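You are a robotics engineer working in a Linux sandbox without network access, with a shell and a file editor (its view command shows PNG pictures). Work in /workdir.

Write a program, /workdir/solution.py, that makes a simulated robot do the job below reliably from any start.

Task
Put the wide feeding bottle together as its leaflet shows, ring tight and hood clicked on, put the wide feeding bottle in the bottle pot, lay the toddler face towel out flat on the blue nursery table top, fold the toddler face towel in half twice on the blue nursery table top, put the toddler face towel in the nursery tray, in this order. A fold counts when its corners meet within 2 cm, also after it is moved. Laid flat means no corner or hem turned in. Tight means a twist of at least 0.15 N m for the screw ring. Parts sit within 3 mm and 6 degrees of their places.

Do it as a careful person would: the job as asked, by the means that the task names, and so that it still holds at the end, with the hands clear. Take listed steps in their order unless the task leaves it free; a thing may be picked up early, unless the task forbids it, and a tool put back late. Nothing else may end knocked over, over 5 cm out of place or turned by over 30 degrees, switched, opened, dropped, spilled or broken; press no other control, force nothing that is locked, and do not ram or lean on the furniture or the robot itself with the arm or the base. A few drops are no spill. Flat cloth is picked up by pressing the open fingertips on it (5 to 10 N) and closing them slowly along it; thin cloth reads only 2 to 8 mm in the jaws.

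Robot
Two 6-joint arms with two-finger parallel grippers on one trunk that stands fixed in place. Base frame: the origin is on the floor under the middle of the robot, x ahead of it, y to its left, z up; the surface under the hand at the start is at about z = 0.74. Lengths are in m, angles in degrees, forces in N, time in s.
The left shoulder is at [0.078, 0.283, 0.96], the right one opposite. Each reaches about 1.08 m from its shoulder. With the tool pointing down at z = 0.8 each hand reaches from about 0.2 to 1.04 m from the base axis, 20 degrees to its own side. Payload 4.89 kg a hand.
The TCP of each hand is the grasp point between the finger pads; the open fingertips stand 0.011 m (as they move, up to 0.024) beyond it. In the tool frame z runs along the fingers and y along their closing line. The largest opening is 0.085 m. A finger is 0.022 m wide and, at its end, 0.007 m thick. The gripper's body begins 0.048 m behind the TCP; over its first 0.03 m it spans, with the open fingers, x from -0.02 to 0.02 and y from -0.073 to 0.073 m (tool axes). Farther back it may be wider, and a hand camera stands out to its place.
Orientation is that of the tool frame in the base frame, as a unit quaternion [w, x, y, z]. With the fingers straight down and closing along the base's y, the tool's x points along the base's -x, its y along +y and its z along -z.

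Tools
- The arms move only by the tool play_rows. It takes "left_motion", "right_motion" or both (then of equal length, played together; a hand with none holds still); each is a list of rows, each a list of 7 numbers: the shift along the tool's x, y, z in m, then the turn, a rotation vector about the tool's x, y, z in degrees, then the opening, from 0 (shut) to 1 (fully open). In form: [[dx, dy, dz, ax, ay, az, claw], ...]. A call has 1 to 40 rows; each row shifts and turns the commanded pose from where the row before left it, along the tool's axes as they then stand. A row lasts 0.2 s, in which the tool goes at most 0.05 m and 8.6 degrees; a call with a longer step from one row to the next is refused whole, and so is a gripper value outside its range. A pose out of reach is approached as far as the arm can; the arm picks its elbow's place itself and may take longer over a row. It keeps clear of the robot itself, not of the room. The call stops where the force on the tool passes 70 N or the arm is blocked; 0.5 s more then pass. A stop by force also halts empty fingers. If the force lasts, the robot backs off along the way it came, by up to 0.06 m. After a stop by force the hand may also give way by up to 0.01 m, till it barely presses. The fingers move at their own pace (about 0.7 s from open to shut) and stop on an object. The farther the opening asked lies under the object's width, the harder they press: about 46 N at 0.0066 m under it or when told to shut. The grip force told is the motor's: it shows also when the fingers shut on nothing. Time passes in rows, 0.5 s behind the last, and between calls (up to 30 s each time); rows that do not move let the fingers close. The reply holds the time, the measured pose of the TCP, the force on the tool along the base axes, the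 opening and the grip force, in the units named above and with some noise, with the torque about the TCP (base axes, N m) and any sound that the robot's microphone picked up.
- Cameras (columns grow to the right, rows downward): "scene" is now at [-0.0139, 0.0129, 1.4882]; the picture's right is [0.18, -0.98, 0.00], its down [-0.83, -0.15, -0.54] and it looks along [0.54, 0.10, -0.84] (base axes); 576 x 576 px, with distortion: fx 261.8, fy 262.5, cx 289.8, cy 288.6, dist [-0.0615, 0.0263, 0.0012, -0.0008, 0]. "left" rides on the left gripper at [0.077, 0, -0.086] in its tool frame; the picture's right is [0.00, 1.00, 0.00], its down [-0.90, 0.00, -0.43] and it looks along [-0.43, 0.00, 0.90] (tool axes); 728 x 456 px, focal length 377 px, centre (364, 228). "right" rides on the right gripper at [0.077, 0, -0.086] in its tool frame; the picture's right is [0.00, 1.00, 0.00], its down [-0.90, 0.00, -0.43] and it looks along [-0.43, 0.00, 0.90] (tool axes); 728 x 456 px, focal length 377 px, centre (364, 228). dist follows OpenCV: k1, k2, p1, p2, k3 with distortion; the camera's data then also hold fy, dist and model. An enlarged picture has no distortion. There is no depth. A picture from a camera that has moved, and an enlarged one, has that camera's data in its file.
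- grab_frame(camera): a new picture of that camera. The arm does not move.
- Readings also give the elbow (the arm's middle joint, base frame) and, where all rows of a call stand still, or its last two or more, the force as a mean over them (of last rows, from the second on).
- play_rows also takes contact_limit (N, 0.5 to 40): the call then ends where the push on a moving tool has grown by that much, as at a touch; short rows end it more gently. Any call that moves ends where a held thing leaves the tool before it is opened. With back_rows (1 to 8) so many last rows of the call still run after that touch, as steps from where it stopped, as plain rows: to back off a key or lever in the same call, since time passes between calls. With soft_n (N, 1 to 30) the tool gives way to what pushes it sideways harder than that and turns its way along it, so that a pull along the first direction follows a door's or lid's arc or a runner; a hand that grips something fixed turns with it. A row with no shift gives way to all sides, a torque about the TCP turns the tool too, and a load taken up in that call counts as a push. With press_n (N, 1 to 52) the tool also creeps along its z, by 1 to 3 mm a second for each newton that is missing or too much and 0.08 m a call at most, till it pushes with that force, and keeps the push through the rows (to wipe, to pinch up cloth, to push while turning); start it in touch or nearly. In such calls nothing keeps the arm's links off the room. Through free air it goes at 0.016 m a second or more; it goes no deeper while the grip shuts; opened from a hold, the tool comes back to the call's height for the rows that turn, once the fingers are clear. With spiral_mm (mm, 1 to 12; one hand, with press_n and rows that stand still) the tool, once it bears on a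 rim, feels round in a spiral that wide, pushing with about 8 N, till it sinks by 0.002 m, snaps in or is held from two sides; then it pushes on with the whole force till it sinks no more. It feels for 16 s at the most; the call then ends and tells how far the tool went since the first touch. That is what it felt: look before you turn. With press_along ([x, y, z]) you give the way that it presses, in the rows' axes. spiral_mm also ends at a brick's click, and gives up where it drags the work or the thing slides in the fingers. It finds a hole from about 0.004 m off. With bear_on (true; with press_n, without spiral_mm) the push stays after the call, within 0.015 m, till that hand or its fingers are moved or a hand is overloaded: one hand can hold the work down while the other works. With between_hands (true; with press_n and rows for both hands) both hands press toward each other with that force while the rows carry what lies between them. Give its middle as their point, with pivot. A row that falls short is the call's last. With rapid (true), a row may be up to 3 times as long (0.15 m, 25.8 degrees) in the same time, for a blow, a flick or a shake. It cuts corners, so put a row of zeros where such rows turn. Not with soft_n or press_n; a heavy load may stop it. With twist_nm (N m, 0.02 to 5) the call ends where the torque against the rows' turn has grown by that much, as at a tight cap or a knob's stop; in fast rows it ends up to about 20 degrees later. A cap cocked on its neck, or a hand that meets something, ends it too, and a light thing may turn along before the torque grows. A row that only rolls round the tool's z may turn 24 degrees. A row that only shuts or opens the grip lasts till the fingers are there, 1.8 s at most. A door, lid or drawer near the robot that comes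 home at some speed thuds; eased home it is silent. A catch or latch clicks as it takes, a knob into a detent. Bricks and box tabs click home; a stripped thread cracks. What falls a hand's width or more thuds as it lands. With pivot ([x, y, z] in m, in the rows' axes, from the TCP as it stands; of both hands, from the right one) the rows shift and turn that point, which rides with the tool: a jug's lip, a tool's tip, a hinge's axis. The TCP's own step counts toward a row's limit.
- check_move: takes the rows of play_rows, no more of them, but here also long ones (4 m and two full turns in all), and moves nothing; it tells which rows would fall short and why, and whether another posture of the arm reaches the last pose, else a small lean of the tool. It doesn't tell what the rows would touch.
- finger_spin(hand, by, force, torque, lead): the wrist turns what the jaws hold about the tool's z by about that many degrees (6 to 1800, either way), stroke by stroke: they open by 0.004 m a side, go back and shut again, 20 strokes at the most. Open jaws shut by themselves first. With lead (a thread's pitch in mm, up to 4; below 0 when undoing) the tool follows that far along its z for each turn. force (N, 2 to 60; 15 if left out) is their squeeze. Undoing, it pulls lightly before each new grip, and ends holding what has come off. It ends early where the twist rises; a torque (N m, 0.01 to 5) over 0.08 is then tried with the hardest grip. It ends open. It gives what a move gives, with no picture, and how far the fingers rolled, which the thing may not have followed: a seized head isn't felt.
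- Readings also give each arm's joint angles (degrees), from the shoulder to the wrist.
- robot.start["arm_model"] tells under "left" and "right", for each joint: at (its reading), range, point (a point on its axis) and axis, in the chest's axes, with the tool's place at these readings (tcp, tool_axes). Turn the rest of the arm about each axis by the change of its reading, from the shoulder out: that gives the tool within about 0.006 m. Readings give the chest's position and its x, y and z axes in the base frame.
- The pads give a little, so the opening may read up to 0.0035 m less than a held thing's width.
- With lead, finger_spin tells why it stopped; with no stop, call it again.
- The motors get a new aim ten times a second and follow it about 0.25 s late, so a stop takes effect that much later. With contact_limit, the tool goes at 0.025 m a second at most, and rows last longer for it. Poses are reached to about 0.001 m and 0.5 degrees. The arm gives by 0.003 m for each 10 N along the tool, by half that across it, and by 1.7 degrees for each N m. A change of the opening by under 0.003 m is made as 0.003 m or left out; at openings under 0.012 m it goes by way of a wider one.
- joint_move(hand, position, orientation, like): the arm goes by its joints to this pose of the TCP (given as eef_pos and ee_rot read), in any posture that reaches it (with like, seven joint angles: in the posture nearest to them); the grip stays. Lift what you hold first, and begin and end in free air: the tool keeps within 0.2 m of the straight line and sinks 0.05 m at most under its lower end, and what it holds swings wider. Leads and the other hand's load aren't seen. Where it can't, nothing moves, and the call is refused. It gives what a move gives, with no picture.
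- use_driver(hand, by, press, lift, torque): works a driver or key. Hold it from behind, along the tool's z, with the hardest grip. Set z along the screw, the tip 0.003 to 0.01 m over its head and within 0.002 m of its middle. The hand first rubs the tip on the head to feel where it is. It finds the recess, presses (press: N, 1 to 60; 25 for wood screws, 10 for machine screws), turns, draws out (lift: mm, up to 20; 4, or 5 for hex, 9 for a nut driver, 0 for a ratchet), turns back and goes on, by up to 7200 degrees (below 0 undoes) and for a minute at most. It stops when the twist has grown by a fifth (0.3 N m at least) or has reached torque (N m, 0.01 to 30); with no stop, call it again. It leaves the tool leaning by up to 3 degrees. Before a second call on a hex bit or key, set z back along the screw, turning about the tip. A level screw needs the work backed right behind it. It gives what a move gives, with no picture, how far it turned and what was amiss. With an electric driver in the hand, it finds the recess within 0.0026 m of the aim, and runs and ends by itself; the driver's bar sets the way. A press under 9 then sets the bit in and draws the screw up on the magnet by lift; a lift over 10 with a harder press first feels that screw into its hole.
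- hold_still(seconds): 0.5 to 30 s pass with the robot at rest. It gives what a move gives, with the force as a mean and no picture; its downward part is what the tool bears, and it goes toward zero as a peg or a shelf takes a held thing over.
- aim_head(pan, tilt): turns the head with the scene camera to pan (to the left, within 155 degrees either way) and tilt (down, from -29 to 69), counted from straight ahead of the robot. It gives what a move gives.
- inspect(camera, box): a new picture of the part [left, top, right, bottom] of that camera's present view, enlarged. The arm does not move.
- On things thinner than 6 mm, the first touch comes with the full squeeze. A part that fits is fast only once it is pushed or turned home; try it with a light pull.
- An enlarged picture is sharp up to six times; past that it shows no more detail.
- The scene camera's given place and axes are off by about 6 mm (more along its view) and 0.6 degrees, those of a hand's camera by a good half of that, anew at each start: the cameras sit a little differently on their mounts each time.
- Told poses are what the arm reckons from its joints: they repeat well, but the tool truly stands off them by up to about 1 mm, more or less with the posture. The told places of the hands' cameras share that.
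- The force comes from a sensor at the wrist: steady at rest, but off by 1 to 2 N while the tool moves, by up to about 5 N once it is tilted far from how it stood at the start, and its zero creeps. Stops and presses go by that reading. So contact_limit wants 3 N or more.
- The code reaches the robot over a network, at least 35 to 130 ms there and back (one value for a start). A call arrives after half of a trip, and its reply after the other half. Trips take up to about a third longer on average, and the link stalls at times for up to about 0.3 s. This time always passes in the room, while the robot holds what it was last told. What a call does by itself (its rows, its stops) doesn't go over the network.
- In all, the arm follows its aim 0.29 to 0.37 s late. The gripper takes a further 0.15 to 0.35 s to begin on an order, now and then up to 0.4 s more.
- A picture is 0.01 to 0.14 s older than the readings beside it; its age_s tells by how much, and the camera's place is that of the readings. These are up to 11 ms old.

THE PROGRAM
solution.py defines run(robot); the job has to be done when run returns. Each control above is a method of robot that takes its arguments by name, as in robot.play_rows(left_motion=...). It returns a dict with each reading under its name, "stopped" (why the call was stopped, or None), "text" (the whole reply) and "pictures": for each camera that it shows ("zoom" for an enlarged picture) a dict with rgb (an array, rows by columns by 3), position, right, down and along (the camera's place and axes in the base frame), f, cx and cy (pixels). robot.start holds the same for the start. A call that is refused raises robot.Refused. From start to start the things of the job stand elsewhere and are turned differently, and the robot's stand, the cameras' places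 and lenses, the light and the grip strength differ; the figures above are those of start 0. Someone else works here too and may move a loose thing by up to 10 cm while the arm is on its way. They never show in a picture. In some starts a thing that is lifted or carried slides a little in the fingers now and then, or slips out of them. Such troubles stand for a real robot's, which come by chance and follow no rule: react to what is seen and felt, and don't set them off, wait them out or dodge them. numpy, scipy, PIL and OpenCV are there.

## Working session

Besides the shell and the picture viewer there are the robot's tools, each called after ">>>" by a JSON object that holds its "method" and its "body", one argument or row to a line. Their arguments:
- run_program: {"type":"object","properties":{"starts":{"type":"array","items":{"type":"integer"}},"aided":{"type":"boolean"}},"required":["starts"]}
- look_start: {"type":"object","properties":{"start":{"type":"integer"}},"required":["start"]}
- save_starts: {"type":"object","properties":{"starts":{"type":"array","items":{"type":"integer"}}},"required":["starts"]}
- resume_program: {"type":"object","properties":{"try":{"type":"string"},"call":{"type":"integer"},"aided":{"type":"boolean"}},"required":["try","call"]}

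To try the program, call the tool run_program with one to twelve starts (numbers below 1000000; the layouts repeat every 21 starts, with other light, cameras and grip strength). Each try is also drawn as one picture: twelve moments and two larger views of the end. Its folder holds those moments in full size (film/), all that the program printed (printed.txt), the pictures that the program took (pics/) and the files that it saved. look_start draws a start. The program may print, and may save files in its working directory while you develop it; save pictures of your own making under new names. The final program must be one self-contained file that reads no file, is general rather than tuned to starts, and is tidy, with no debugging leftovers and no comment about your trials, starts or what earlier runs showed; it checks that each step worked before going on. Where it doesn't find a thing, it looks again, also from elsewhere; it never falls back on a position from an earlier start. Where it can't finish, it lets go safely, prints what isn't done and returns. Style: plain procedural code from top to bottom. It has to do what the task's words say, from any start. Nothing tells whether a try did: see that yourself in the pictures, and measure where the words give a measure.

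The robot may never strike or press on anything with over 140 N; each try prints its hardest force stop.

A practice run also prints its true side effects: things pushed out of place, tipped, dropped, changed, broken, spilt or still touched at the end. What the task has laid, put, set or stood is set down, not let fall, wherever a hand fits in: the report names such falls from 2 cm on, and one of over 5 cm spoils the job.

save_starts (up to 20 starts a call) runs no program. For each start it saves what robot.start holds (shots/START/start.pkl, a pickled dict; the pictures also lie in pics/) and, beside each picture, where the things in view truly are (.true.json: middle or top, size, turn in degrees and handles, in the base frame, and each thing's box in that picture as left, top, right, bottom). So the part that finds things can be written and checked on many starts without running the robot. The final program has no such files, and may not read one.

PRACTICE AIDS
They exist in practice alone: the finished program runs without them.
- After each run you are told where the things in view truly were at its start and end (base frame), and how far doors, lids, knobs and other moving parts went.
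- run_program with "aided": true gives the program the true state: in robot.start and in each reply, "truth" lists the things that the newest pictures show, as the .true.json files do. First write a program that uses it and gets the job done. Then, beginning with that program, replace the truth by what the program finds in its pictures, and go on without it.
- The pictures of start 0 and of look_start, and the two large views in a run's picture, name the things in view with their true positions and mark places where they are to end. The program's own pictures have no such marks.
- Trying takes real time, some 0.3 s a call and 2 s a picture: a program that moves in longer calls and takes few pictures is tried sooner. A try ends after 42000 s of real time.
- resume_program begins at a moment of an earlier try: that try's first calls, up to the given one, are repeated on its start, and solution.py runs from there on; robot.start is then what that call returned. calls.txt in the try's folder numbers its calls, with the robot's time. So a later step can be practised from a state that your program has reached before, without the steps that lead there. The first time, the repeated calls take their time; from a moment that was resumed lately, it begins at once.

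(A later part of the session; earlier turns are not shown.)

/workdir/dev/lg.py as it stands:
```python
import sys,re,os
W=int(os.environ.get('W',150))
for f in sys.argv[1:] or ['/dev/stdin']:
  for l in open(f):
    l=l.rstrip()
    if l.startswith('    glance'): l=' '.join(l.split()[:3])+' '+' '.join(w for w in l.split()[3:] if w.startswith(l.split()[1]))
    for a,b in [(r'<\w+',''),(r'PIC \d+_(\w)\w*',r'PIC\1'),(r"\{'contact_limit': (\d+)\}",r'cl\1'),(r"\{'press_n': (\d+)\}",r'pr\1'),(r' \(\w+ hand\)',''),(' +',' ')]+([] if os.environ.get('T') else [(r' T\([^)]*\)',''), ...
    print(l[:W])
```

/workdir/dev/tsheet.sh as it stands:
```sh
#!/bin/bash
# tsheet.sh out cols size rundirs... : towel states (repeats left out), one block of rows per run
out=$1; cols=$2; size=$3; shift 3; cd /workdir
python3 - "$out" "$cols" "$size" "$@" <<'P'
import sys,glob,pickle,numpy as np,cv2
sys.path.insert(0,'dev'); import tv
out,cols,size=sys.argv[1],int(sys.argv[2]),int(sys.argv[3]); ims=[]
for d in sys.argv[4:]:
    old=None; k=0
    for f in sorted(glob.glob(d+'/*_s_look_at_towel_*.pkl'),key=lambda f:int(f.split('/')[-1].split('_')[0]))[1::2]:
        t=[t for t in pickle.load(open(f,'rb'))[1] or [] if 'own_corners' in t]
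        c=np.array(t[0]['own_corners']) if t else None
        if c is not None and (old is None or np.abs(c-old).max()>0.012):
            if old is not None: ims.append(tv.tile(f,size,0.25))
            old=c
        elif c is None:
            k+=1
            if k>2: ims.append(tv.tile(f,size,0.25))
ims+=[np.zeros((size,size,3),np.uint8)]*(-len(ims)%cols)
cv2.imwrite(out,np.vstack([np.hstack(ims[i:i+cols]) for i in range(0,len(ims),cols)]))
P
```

View /tmp/a.png

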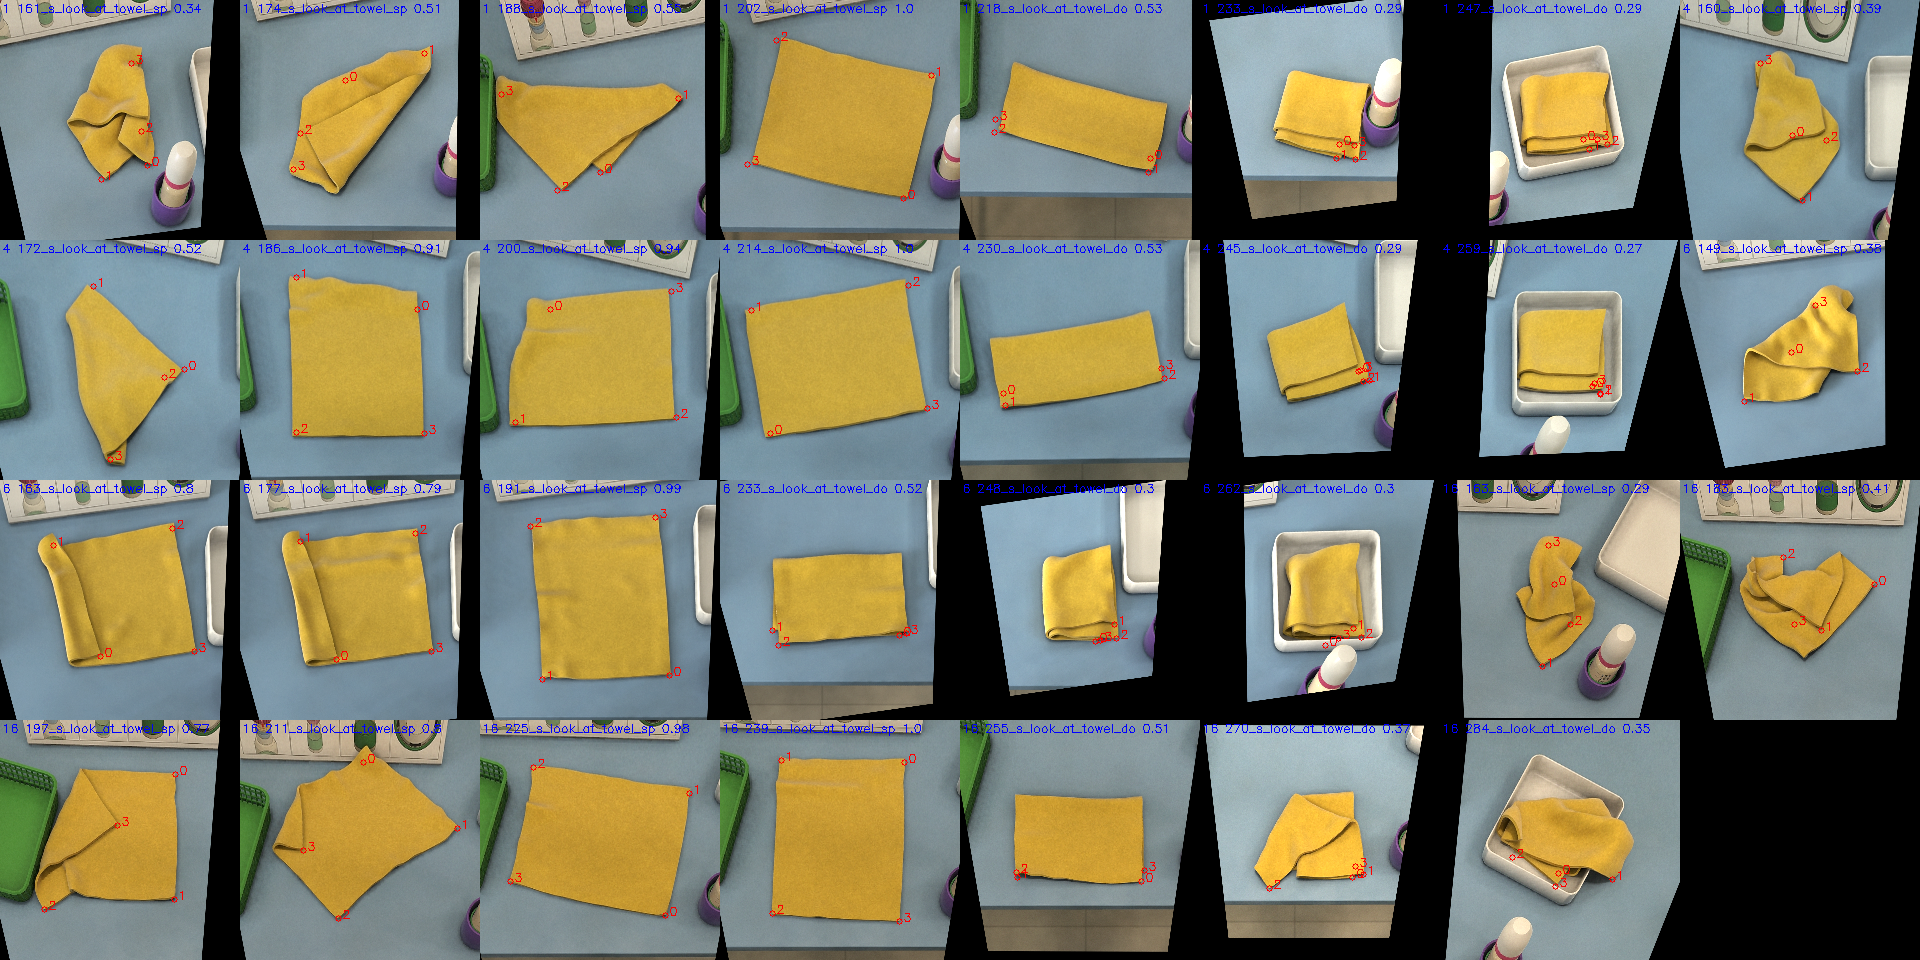

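```bash
cd /workdir; for s in 1 4 6 16; do echo "== $s"; W=170 python3 dev/lg.py runs/020_start$s/log.txt > /tmp/l.txt; n=$(grep -n "swing_over" /tmp/l.txt | head -1 | cut -d: -f1); tail -n +$((n-20)) /tmp/l.txt | grep -v "survey\|hover\|let_go\|park\|PIC[rls]$\|look_at\|put_in_tray" | sed 's/^#[0-9]* [0-9]*s//; s/:[0-9]* / /' | grep -v "o6[45]" | cut -c1-130; done
```

```text
== 1
#201 PICs towel (442,-23,743) (699,-81,743) (772,243,747) (513,304,745) open 1.0
 corner_below d(-2.9,-1.1) 92
 corner_below d(1.1,-3.9) 97
 corner_below d(-4.1,0.5) 91
 corner_below d(1.3,-1.2) 84
 pinch L(725.5,232.5,767.3) o6.7 F7.6 R(661.2,-50.9,767.8) o6.7 F7.4 pr7
 pinch L(724,232.9,777.8) o6.7 F-0.6 R(659.5,-51.6,778.2) o6.7 F-0.9
 swing_over L(533.5,278.5,773.4) o6.7 F2.2 R(470.6,-9.7,774.4) o6.7 F3.1
#217 PICs bottle(482,-106,796,0) sleeve(481,-107,771,0) ring(482,-106,849,0) hood(482,-106,875,0) towel (451,-24,743) (422,-19,753
#221 PICl bottle(482,-109,797,3) sleeve(482,-108,772,3) ring(483,-111,850,3) hood(483,-112,876,3)
 corner_below d(9.1,-3.7) 95
#224 PICl bottle(482,-106,796,0) sleeve(481,-106,771,0) ring(482,-106,849,0) hood(482,-106,875,0)
 corner_below d(-0.5,-13.1) 99
 pinch L(559.4,238.3,769.9) o8.4 F10 pr7
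 pinch L(558.4,238.2,781) o8.1 F-0.7
#228 PICl towel (450,-20,743) (421,-13,754) (512,281,778) (531,258,746) open 0.48
 swing_over L(496.8,-14.1,784.8) o8.4 F7.9
#232 PICs towel (444,-33,743) (415,-27,746) (414,-66,743) (442,-63,758) open 0.29
 pinch R(507.7,63.4,774.2) o9.9 F6.3 pr7
 pinch R(507.3,62.8,786.3) o9.6 F0.3
#240 PICr towel (444,-34,743) (414,-30,747) (415,-67,743) (442,-63,756) open 0.25
#242 PICs towel (659,-361,813) (641,-389,820) (650,-398,787) (663,-399,815) open 0.1
#246 PICs towel (649,-325,747) (627,-339,751) (639,-376,747) (649,-355,756) open 0.29
END wall 3121
== 4
#213 PICs towel (488,193,743) (746,233,744) (798,-97,752) (540,-137,744) open 1.0
 corner_below d(7.8,4.2) 93
 corner_below d(3.3,4.4) 92
 corner_below d(3.4,1.7) 97
 corner_below d(-11.1,5.1) 97
 pinch L(709.4,210.1,767.1) o4.4 F8.9 R(754,-81.2,767.3) o4.8 F6.9 pr7
 pinch L(708.4,210.3,778.7) o4.4 F-0.1 R(752.8,-81.4,778.5) o4.8 F-0.8
 swing_over L(518.6,180.8,773.1) o4.4 F1.2 R(563.8,-114,773.2) o4.8 F1.2
#229 PICs towel (507,196,743) (483,192,752) (538,-140,743) (559,-135,743) open 0.53
 corner_below d(12.1,9.1) 93
 corner_below d(18,2.5) 93
 pinch L(561.5,161.2,770.9) o9.2 F8.6 pr7
 pinch L(560.3,160.9,782.7) o8.4 F-0.2
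#240 PICl towel (517,167,763) (493,176,774) (536,-139,743) (558,-134,743) open 0.48
 swing_over L(603,-101.5,783.1) o8.4 F5.4
#244 PICs towel (564,-147,765) (546,-170,749) (544,-159,743) (565,-153,743) open 0.29
 pinch R(572.2,-22.8,773.5) o10.0 F6.1 pr7
 pinch R(572.2,-23.6,785.6) o9.6 F0
#252 PICr towel (568,-150,765) (552,-175,749) (548,-164,743) (570,-156,743) open 0.24
#254 PICs towel (643,-423,840) (626,-415,817) (629,-400,811) (651,-395,804) open 0.1
#258 PICs towel (642,-351,769) (625,-367,754) (627,-366,747) (648,-354,747) open 0.27
END wall 3362
== 6
#216 PICs towel (376,-121,743) (357,144,745) (686,173,743) (697,-90,743) open 0.99
 corner_below d(1.5,-0) 90
 corner_below d(2.2,1.7) 90
 corner_below d(1,0.8) 86
 corner_below d(2.5,0) 90
 pinch L(646.1,148,767.6) o5.2 F9.2 R(656.4,-74.6,767.5) o4.4 F6.2 pr7
 pinch L(645.3,148.8,778.6) o5.6 F-0.6 R(654.8,-74.7,779) o4.4 F-0.3
 swing_over L(386.9,127.2,773.6) o4.4 F2.3 R(402.6,-99,774.7) o4.4 F2.3
#232 PICs towel (376,-107,743) (386,160,743) (355,146,753) (379,-120,754) open 0.52
 corner_below d(6.6,2.9) 90
 corner_below d(3.7,-12.9) 88
 pinch L(440,106.7,768.8) o8.0 F5.8 pr7
 pinch L(438.6,106.5,781.6) o8.0 F-1.5
#243 PICl towel (373,-102,743) (417,133,769) (374,141,757) (376,-115,754) open 0.46
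 swing_over L(458.4,-89.8,785.2) o8.0 F3.8
#247 PICs towel (373,-111,743) (408,-151,750) (379,-156,743) (375,-123,745) open 0.3
 pinch R(461.3,-41.8,774.1) o9.6 F8.9 pr7
 pinch R(460.9,-43.5,785.4) o9.6 F-1
#255 PICr towel (375,-115,743) (411,-156,749) (382,-162,743) (377,-129,744) open 0.25
#257 PICs towel (502,-331,826) (537,-378,811) (518,-379,789) (518,-349,813) open 0.12
#261 PICs towel (486,-276,747) (521,-333,753) (502,-350,748) (501,-302,747) open 0.3
END wall 3169
== 16
#238 PICs towel (664,-124,750) (669,134,750) (347,152,744) (331,-114,745) open 1.0
 corner_below d(0.9,1.1) 90
 corner_below d(0.2,0.4) 89
 corner_below d(-4.2,-0.7) 94
 corner_below d(-7.3,2.7) 89
 pinch L(628.9,113.2,769.9) o4.8 F13.4 R(623,-103.6,766.5) o5.3 F8.2 pr7
 pinch L(627.7,114.5,779.5) o4.8 F0.3 R(621.4,-103.7,778.3) o5.3 F-0.4
 swing_over L(375.1,129.1,773.6) o4.8 F5.9 R(360.2,-96.4,774) o5.3 F1.9
#254 PICs towel (329,-117,743) (338,143,760) (347,144,743) (352,-123,744) open 0.51
 corner_below d(7.3,6.4) 104
 corner_below d(12.8,-4.8) 96
 pinch L(421,97.6,771.6) o6.4 F8.4 pr7
 pinch L(420.3,97.1,783.7) o4.8 F0.3
#265 PICl towel (329,-117,743) (358,140,752) (346,141,744) (352,-123,744) open 0.5
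 swing_over L(411.2,-93.6,783.2) o4.8 F2.6
#269 PICs towel (327,-122,743) (333,-145,748) (305,53,743) (350,-127,743) open 0.37
 pinch R(397.9,41.8,769.4) o6.4 F7.5 pr7
 pinch R(397.4,39.9,780.7) o3.9 F-0.8
#277 PICr towel (327,-118,743) (334,-141,748) (319,60,765) (350,-123,743) open 0.34
#279 PICs towel (576,-405,750) (568,-489,743) (516,-446,981) (529,-452,813) open 0.17
#283 PICs towel (585,-374,747) (574,-486,743) (619,-277,784) (558,-368,748) open 0.35
END wall 3992
```

```bash
cd /workdir; W=150 python3 dev/lg.py runs/020_start3/log.txt | sed -n '/^#68 /,/^#103 /p' | grep -v "find_near\|line_up"; dev/tsheet.sh /tmp/a.png 8 240 runs/020_start{3,11}
```

```text
#68 PICr teat(349,321,886,1)
#69 113s lower_to_seat:677 R(349.1,320.8,903.1) o17.2 F-1
#70 115s lower_to_seat:680 R(349,320.8,887.5) o17.2 F0 cl4 row 8: touch
#71 117s release:543 R(349,320.9,925.2) o54.8 F-0.1
#72 PICr teat(349,321,870,0)
#73 120s travel:374 R(349,320.9,944.9) o74.8 F-0.6
#74 PICr
glance bottle True bottle(350,320)
#75 121s close_on:591 R(350,319.9,915.2) o74.8 F-0.6
#76 124s close_on:592 R(350.8,320.2,853.8) o74.8 F-0.2 cl6
#77 PICr
#78 126s close_on:599 R(350.8,320.2,854) o35.6 F0.3
#79 130s close_on:601 R(350.9,320.1,854.1) o35.6 F0.4
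#80 132s release:543 R(350.5,320.3,925.1) o74.4 F-0.2
#81 134s travel:374 R(634,52.6,924.9) o70.4 F-0.6
#82 PICr bottle(351,320,792,0) sleeve(351,321,767,0) vent(351,320,843,0) teat(351,320,870,0)
glance ring True ring(634,53)
#83 136s close_on:591 R(633.6,53.5,825.2) o70.4 F0.3
#84 139s close_on:592 R(633.5,53,763) o70.4 F0 cl6
#85 PICr
#87 142s close_on:599 R(633.7,53,761.8) o50.4 F0.1
#88 146s close_on:601 R(633.7,53.1,761.9) o50.4 F0
#89 149s carry:554 R(527.2,154.3,924.6) o10.0 F-0.4 row 11: the held thing left the tool heard: thud
#90 150s lose:538 R(526.9,154.6,924.6) o59.6 F-0.1
#91 154s park:365 R(449.8,-519.7,1060.6) o60.0 F-0.3
#92 PICs ring(599,89,751,0)
#93 PICs
 survey leaflet(715,-34) tray(563,-252) basket(551,354) hood(356,-119) pot(349,-278) bottle(350,329) ring(598,89)
#94 158s travel:374 R(598,89.7,924.5) o69.6 F-0.3
#95 PICr
glance ring True ring(599,88)
#96 161s close_on:591 R(599.4,88.4,824.6) o69.6 F-0.1
#97 164s close_on:592 R(599,88.5,762.6) o69.6 F-0.1 cl6
#98 PICr
#99 166s close_on:599 R(599,88.5,762.7) o50.4 F0.1
#100 170s close_on:601 R(598.9,88.6,762.8) o50.4 F-0.2
#101 174s carry:554 R(351,321,926) o50.4 F-0.1
#102 PICr ring(351,321,914,0)
#103 176s lower_to_seat:677 R(351,321,883.6) o50.4 F-0.1
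```

View /tmp/a.png

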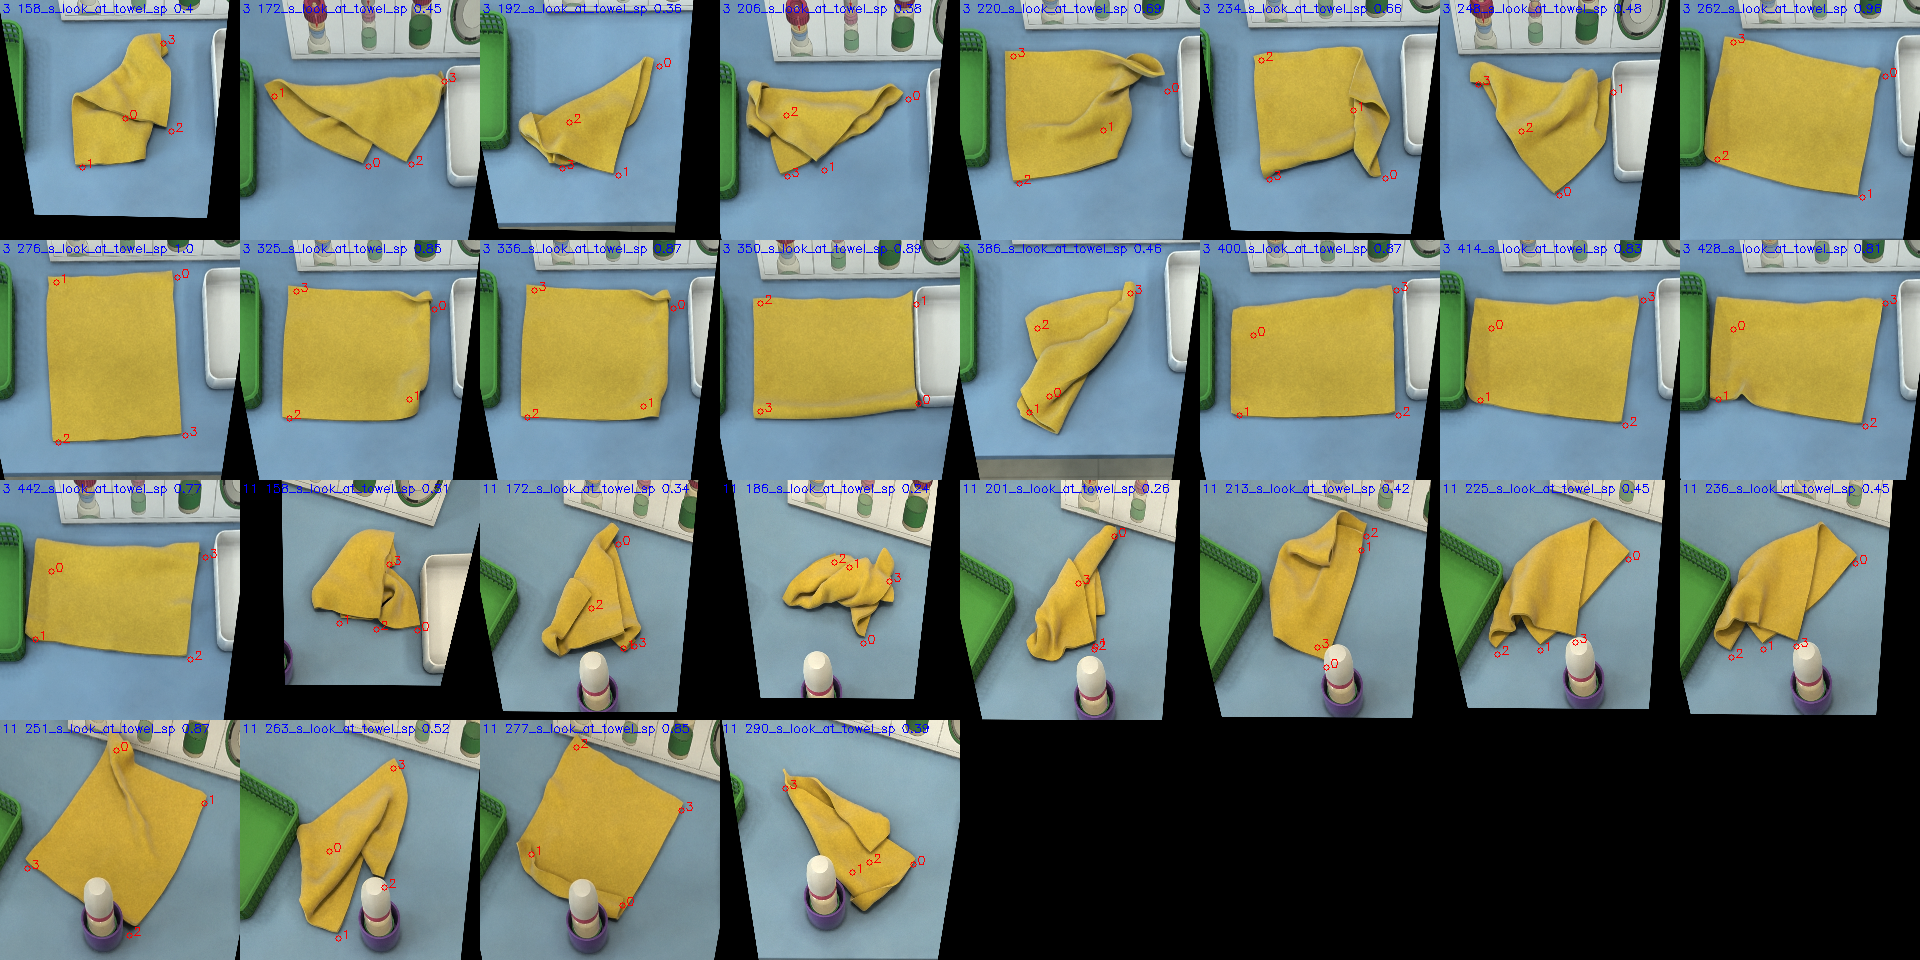

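```bash
cd /workdir; wc -l dev/*.py; ls runs
```

```text
    26 dev/cls.py
    15 dev/data.py
    63 dev/dbg.py
    41 dev/e1.py
    41 dev/e2.py
   166 dev/e3.py
   321 dev/e4.py
     4 dev/ids.py
    45 dev/kin.py
    27 dev/lay.py
     8 dev/lg.py
   102 dev/lib0.py
   117 dev/mock.py
    74 dev/s1_head.py
   174 dev/s2_vision.py
   236 dev/s3_move.py
   425 dev/s4_bottle.py
    75 dev/s5a_cloth.py
   265 dev/s5b_towel.py
   115 dev/s5c_fold.py
    17 dev/s9_run.py
    13 dev/sheet.py
     9 dev/slide.py
    21 dev/tv.py
    49 dev/x1.py
     8 dev/x2.py
    20 dev/x3.py
  2477 total
003_start0
004_start0
005_start0
005_start12
005_start6
006_start0
007_start0
007_start12
007_start13
007_start15
007_start16
007_start2
007_start3
007_start6
007_start8
008_start0
008_start10
008_start12
008_start13
008_start16
008_start17
008_start18
008_start19
008_start2
008_start20
008_start3
008_start6
009_start0
009_start13
009_start18
009_start3
009_start6
009_start9
010_start9
011_start9
012_start0
013_start0
013_start13
013_start18
013_start3
013_start6
013_start9
014_start3
015_start3
016_start3
017_start3
018_start3
019_start3
020_start1
020_start11
020_start14
020_start16
020_start3
020_start4
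020_start6
020_start8
```

```bash
cd /workdir; cat dev/s1_head.py dev/s3_move.py
```

```text
"""Assembles the feeding bottle and stands it in its pot, then spreads the towel, folds it twice and trays it."""
from itertools import permutations, product

import cv2
import numpy as np
from scipy.ndimage import gaussian_filter1d, minimum_filter1d
from scipy.spatial.transform import Rotation

TABLE = 0.74
TABLE_DEPTH = 0.73
TABLE_THICK = 0.036
HANDS = ('left', 'right')
SIDE = {'left': 1, 'right': -1}
SHOULDER = {'left': np.array([0.02, 0.29]), 'right': np.array([0.02, -0.29])}
ARM_BASE = {'left': np.array([0.06, 0.42]), 'right': np.array([0.06, -0.42])}
FULLY_OPEN = 0.085
FINGERS_DOWN = np.diag([-1.0, 1.0, -1.0])
TRAVEL = 0.925
AHEAD = np.array([0.65, 0.0])

# Hues as (log red/green, log blue/green), counted from the hue of the table top.
HUES = {'table': (0, 0), 'white': (0.21, -0.17), 'beige': (0.27, -0.32), 'yellow': (0.40, -0.78),
        'green': (-0.38, -0.50), 'blue': (-0.33, 0.31), 'pink': (0.75, 0.10), 'purple': (0.42, 0.42)}
# How much each hue speaks for a thing.
LOOKS = {'bottle': {'beige': 1, 'white': 0.7}, 'sleeve': {'green': 1}, 'vent': {'blue': 1}, 'teat': {'yellow': 1},
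         'ring': {'pink': 1}, 'hood': {'white': 1}, 'pot': {'purple': 1}, 'tray': {'white': 1, 'beige': 1},
         'basket': {'green': 1, 'yellow': 1}, 'leaflet': {'white': 1, 'beige': 1, 'green': 1, 'pink': 1}}
# Round things by their profile of (height, radius); oblong things by half length, half width and height.
ROUND = {
    'bottle': [(0, 0.028), (0.011, 0.028), (0.078, 0.025), (0.105, 0.018)],
    'sleeve': [(0, 0.0285), (0.032, 0.029)],
    'vent': [(0, 0.0135), (0.013, 0.018), (0.016, 0.018), (0.021, 0.009)],
    'teat': [(0, 0.016), (0.003, 0.017), (0.036, 0.005), (0.040, 0.003)],
    'ring': [(0, 0.0245), (0.010, 0.025), (0.022, 0.0225)],
    'hood': [(0, 0.024), (0.022, 0.025), (0.052, 0.0125)],
    'pot': [(0, 0.036), (0.060, 0.040)],
}
OBLONG = {'leaflet': (0.0, 0.210, 0.265), 'tray': (0.110, 0.105, 0.035), 'basket': (0.125, 0.110, 0.045)}
LEAFLET_LEAN = 0.5

# For each part, in the leaflet's order: the height of the grasp point over its foot, the gap to come with, the gap
# that centres it, what the jaws read when they hold it, and the height of its foot on the standing bottle.
PARTS = {
    'bottle': {'hold': 0.110, 'wide': 0.074, 'snug': 0.033, 'reads': (0.031, 0.041)},
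    'sleeve': {'hold': 0.024, 'wide': 0.078, 'snug': 0.054, 'reads': (0.015, 0.046), 'seat': 0.011},
    'vent': {'hold': 0.032, 'wide': 0.056, 'snug': 0.033, 'reads': (0.031, 0.039), 'seat': 0.0925},
    'teat': {'hold': 0.034, 'wide': 0.050, 'snug': 0.020, 'reads': (0.008, 0.026), 'seat': 0.110},
    'ring': {'hold': 0.022, 'wide': 0.070, 'snug': 0.046, 'reads': (0.044, 0.053), 'seat': 0.100},
    'hood': {'hold': 0.034, 'wide': 0.070, 'snug': 0.046, 'reads': (0.044, 0.053), 'seat': 0.107},
}
PITCH = 0.003
THREAD = 750            # how far the ring turns from the start of its thread until it is tight

TOWEL = (0.265, 0.332)
CLOTH = TABLE + 0.003   # the top of one layer
HANG = 1.17             # the height from which the towel hangs clear of the table
HANDS_APART = 0.142
PINCH_GAP = 0.065
INSET = 0.018           # how far from the side hem a corner is pinched
FLAP = 0.045            # how much of the hem is gathered in the jaws
LANDS = 0.026           # how far beyond the hand that hem comes to lie when it is let go

READING = {}    # the newest readings
AIM = {}        # for each hand, what it was last told: x, y, z, yaw, tilt, lean and the gap of the jaws
PLACE = {}      # for each thing that stands on the table: x, y and yaw
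SCENE = {}      # the head camera's last picture and its offset, and the extent of the table top
HELD = {}       # for each hand that holds a part: its name and the height of the grasp point over its foot
MOUNTED = []    # the parts that are on the bottle


class GiveUp(Exception):
    """A step could not be done."""


# ---------------------------------------------------------------- moving

def tool_axes(pose):
    return Rotation.from_euler('ZYX', pose[3:6], degrees=True).as_matrix() @ FINGERS_DOWN


def tcp(hand):
    return np.array(READING[hand + '_eef_pos'], float)


def jaws(hand):
    return READING[hand + '_opening']


def measured_pose(hand, like):
    """The pose that the hand reads, with the whole turns of the yaw and the gap taken from a like pose."""
    axes = Rotation.from_quat(np.roll(READING[hand + '_ee_rot'], -1)).as_matrix()
    yaw, tilt, lean = Rotation.from_matrix(axes @ FINGERS_DOWN).as_euler('ZYX', degrees=True)
    return np.array([*tcp(hand), like[3] + (yaw - like[3] + 180) % 360 - 180, tilt, lean, like[6]])


def reach(hand, xy):
    return np.linalg.norm(np.asarray(xy)[..., :2] - ARM_BASE[hand], axis=-1)


def to(xy=None, z=None, yaw=None, gap=None, tilt=0.0, lean=0.0, step=0.048, turn=8.2):
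    """The end of one leg of a hand's way; what is left out stays as it is. Step and turn are the most for a row."""
    x, y, tilt, lean = (None,) * 4 if xy is None else (xy[0], xy[1], tilt, lean)
    return {'pose': np.array([x, y, z, yaw, tilt, lean, gap], float), 'step': step, 'turn': turn}


def ways_for(legs):
    """The poses, row by row, of the hands that the legs name; within a leg the hands keep time with each other."""
    ways = {hand: [AIM[hand]] for hand in HANDS if any(hand in leg for leg in legs)}
    for leg in legs:
        changes, count = {}, 1
        for hand, way in ways.items():
            end = leg.get(hand, to())
            change = changes[hand] = np.nan_to_num(end['pose'] - way[-1])
            count = max(count, np.linalg.norm(change[:3]) / end['step'], np.abs(change[3:6]).sum() / end['turn'])
        count = int(np.ceil(count - 1e-6))
        for hand, way in ways.items():
            start = way[-1]
            way += [start + changes[hand] * np.r_[[row / count] * 6, 1] for row in range(1, count + 1)]
    return ways


def row_between(before, after):
    axes = tool_axes(before)
    shift = axes.T @ (after[:3] - before[:3])
    turn = Rotation.from_matrix(axes.T @ tool_axes(after)).as_rotvec(degrees=True)
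    if abs(turn[2]) > 8.5 and np.linalg.norm(shift) < 3e-4:
        shift[:2] = turn[:2] = 0
    return np.round([*shift, *turn, np.clip(after[6] / FULLY_OPEN, 0, 1)], 7).tolist()


def keep_track(hand, way, stopped, press):
    """Works out where the commanded pose stands after a call, since the next rows count from there."""
    way = np.array(way)
    if stopped:
        fine = np.stack([np.interp(np.arange(0, len(way) - 0.99, 0.02), range(len(way)), part) for part in way.T], 1)
        misses = np.linalg.norm(fine[:, :3] - tcp(hand), axis=1)
        misses += np.abs((fine[:, 3] - measured_pose(hand, way[0])[3] + 180) % 360 - 180) * 0.001
        AIM[hand] = fine[misses.argmin()]
        AIM[hand][6] = way[max(1, int(np.ceil(misses.argmin() * 0.02)))][6]
    else:
        AIM[hand] = way[-1]
    now = measured_pose(hand, AIM[hand])
    astray = np.linalg.norm(now[:3] - AIM[hand][:3]) > 0.0025 or np.abs(now[3:6] - AIM[hand][3:6]).max() > 1.2
    moved = np.ptp(way[:, :3], axis=0).max() > 0
    if press:
        AIM[hand][2] = now[2] - 0.00044 * press
    elif stopped and ('measured' in stopped or astray):
        AIM[hand] = now
    elif moved and astray and np.linalg.norm(READING[hand + '_contact_force']) < 4:
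        AIM[hand] = now


def play(robot, legs, **options):
    """Plays legs, each a dict of ends by hand. Gives the reason if the robot stopped early."""
    ways = ways_for(legs)
    for first in range(0, len(next(iter(ways.values()))) - 1, 40):
        pieces = {hand: way[first:first + 41] for hand, way in ways.items()}
        rows = {hand + '_motion': [row_between(*pair) for pair in zip(piece, piece[1:])]
                for hand, piece in pieces.items()}
        READING.update(robot.play_rows(**rows, **options))
        if READING['stopped']:
            break
    for hand, piece in pieces.items():
        keep_track(hand, piece, READING['stopped'], options.get('press_n'))
    return READING['stopped']


def go(robot, hand, *ends, **options):
    return play(robot, [{hand: end} for end in ends], **options)


def line_up(robot, hand, xy, z=None):
    """Takes out what the hand's reading is still off from a place."""
    for _ in range(2):
        off = np.r_[xy, tcp(hand)[2] if z is None else z] - tcp(hand)
        if np.linalg.norm(off) > 0.0008:
            go(robot, hand, to(AIM[hand][:2] + off[:2], AIM[hand][2] + off[2]), to())


def rest_of(hand):
    return to((0.45, 0.52 * SIDE[hand]), 1.06, 0, step=0.1, turn=18)


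def park(robot, hands=HANDS):
    """Takes empty hands up and aside, out of the other's way and of the head camera's view."""
    hands = [hand for hand in hands if np.linalg.norm(AIM[hand][:3] - rest_of(hand)['pose'][:3]) > 0.02]
    low = {hand: to(z=TRAVEL) for hand in hands if AIM[hand][2] < TRAVEL - 0.005}
    if low:
        play(robot, [low])
    if hands:
        play(robot, [{hand: rest_of(hand) for hand in hands}], rapid=True)


def travel(robot, hand, xy, yaw, gap=None, z=TRAVEL):
    """Brings a hand over a place, high enough to clear everything on the table."""
    park(robot, [other for other in HANDS if other != hand])
    rise = [to(z=z)] if AIM[hand][2] < z - 0.005 else []
    if hand in HELD:
        return go(robot, hand, *rise, to(xy, z, yaw), to())
    return go(robot, hand, *rise, to(), to(xy, z, yaw, gap, step=0.09, turn=20), to(), rapid=True)


# ---------------------------------------------------------------- looking

def camera_shift(picture, hand):
    """How far a hand's camera sits off its given place, in the tool's axes, by where it shows the open finger pads."""
    edges = [((0.008, 0, 0.0105), (-0.008, 0, 0.0105), (0, -1, 0)), ((-0.011, 0, 0.005), (-0.011, 0, -0.018), (0, -1, 0)),
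             ((0.011, 0.002, 0.009), (0.011, 0.006, 0.009), (0, 0, 1)), ((0.011, 0.007, 0.007), (0.011, 0.007, 0.002), (0, 1, 0))]
    rims = np.array([[np.linspace(first, last, 8) + (0, jaws(hand) / 2, 0) + way * np.array(out)
                      for first, last, out in edges] for way in (0.0007, -0.0007)]).reshape(2, -1, 3)
    axes = tool_axes(AIM[hand])
    rims = tcp(hand) + np.concatenate([rims, rims * (1, -1, 1)], 1) @ axes.T
    light = cv2.GaussianBlur(np.log(picture['rgb'].max(2) + np.float32(8)), (0, 0), 1.0)
    best = np.zeros(3)
    for step, count in ((0.001, 10), (0.00025, 5)):
        shifts = best + step * (np.indices((2 * count + 1,) * 3).reshape(3, -1).T - count)
        points = rims - (shifts @ axes.T)[:, None, None]
        at = np.round(pixels(picture, points[..., :2], points[..., 2:])).astype(int)
        outside, inside = np.moveaxis(light[at[..., 1].clip(0, len(light) - 1), at[..., 0]], 1, 0)
        best = shifts[np.minimum(outside - inside, 0.6).sum(1).argmax()]
    return best


def hand_view(robot, hand, centre=None, half=0.22, z=TABLE):
    picture = robot.grab_frame(camera=hand)['pictures'][hand]
    picture = dict(picture, position=picture['position'] + tool_axes(AIM[hand]) @ SCENE[hand])
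    return plan_view(picture, tcp(hand)[:2] if centre is None else centre, half, 0.001, z)


def corrected(picture):
    return dict(picture, position=picture['position'] + np.r_[SCENE['offset'], 0])


def enlarged(robot, centre, half):
    """The head camera's enlarged picture of a square on the table."""
    picture = corrected(SCENE['picture'])
    at = pixels(picture, grid(centre, half, 2 * half).reshape(-1, 2), TABLE)
    side = min(np.ptp(at, axis=0).max(), len(picture['rgb']) - 2)
    low = np.clip((at.min(0) + at.max(0) - side) / 2, 0, len(picture['rgb']) - 1 - side)
    box = [int(value) for value in (*low, *(low + side))]
    return corrected(robot.inspect(camera='scene', box=box)['pictures']['zoom'])


def loose_things():
    return [name for name in ROUND if name not in MOUNTED and name not in [held[0] for held in HELD.values()]]


def survey(robot):
    """Finds the table and the things on it with the head camera, and gives its view."""
    park(robot)
    SCENE['picture'] = robot.grab_frame(camera='scene')['pictures']['scene']
    view = plan_view(corrected(SCENE['picture']), AHEAD, 0.8, 0.002)
    if 'edge' not in SCENE:
        trace_table(view)
    for name in OBLONG:
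        if name not in PLACE or outline_fit(view, name, PLACE[name][None, :2], PLACE[name][2:], blur=0.006)[0] < 0.3:
            fit, xy, yaw = find_anywhere(view, name)
            if fit > 0.35:
                PLACE[name] = np.r_[xy, yaw]
    between = [PLACE[name][:2] for name in ('tray', 'basket') if name in PLACE]
    middle = SCENE['middle'] = np.mean(between, 0) - (0.04, 0) if len(between) == 2 else AHEAD
    close = view if 'bottle' in MOUNTED else plan_view(enlarged(robot, middle - (0, 0.04), 0.36), middle, 0.5, 0.0015)
    for name in loose_things():
        fit, xy, _ = find_anywhere(close, name)
        if fit < 0.5 and close is not view:
            fit, xy, _ = max((fit, xy, 0), find_anywhere(view, name), key=lambda found: found[0])
        if fit > 0.4:
            PLACE[name] = np.r_[xy, 0]
    return view


def glance(robot, hand, wanted):
    """Brings the places of the loose things that a hand's camera sees up to date; tells if the wanted one is there."""
    view = hand_view(robot, hand)
    seen = {}
    for name in loose_things():
        fit, xy = find_near(view, name, PLACE[name][:2], 0.033) if name in PLACE else (0, None)
        if fit < 0.55:
            fit, xy, _ = find_anywhere(view, name)
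            fit -= 0.1
        if fit >= 0.55:
            seen[name] = xy
    shifts = [xy - PLACE[name][:2] for name, xy in seen.items() if name in PLACE]
    shifts = [shift for shift in shifts if np.linalg.norm(shift) < 0.04]
    if shifts and not SCENE['offset'].any():
        SCENE['offset'] = np.median(shifts, 0) + 1e-9
        for place in [SCENE['edge'], SCENE['middle'], *PLACE.values()]:
            place[:2] += SCENE['offset']
    PLACE.update({name: np.r_[xy, 0] for name, xy in seen.items()})
    return wanted in seen


def search(robot, name):
    """Looks for a thing with the head camera, and then from above with each hand."""
    PLACE.pop(name, None)
    if not HELD:
        survey(robot)
    back = PLACE['leaflet'][0] - 0.12 if 'leaflet' in PLACE else 0.55
    for x, y in ((back, 0.0), (back - 0.22, 0.0), (back - 0.05, 0.25), (back - 0.22, 0.25), (back - 0.22, -0.28),
                 (back, -0.28)):
        if name in PLACE:
            return
        hand = min(HELD or HANDS, key=lambda one: reach(one, (x, y)))
        if reach(hand, (x, y)) < 0.84:
            travel(robot, hand, (x, y), 0, FULLY_OPEN, 0.99)
            glance(robot, hand, name)
    if name not in PLACE:
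        raise GiveUp(f'the {name} is not to be seen')
```

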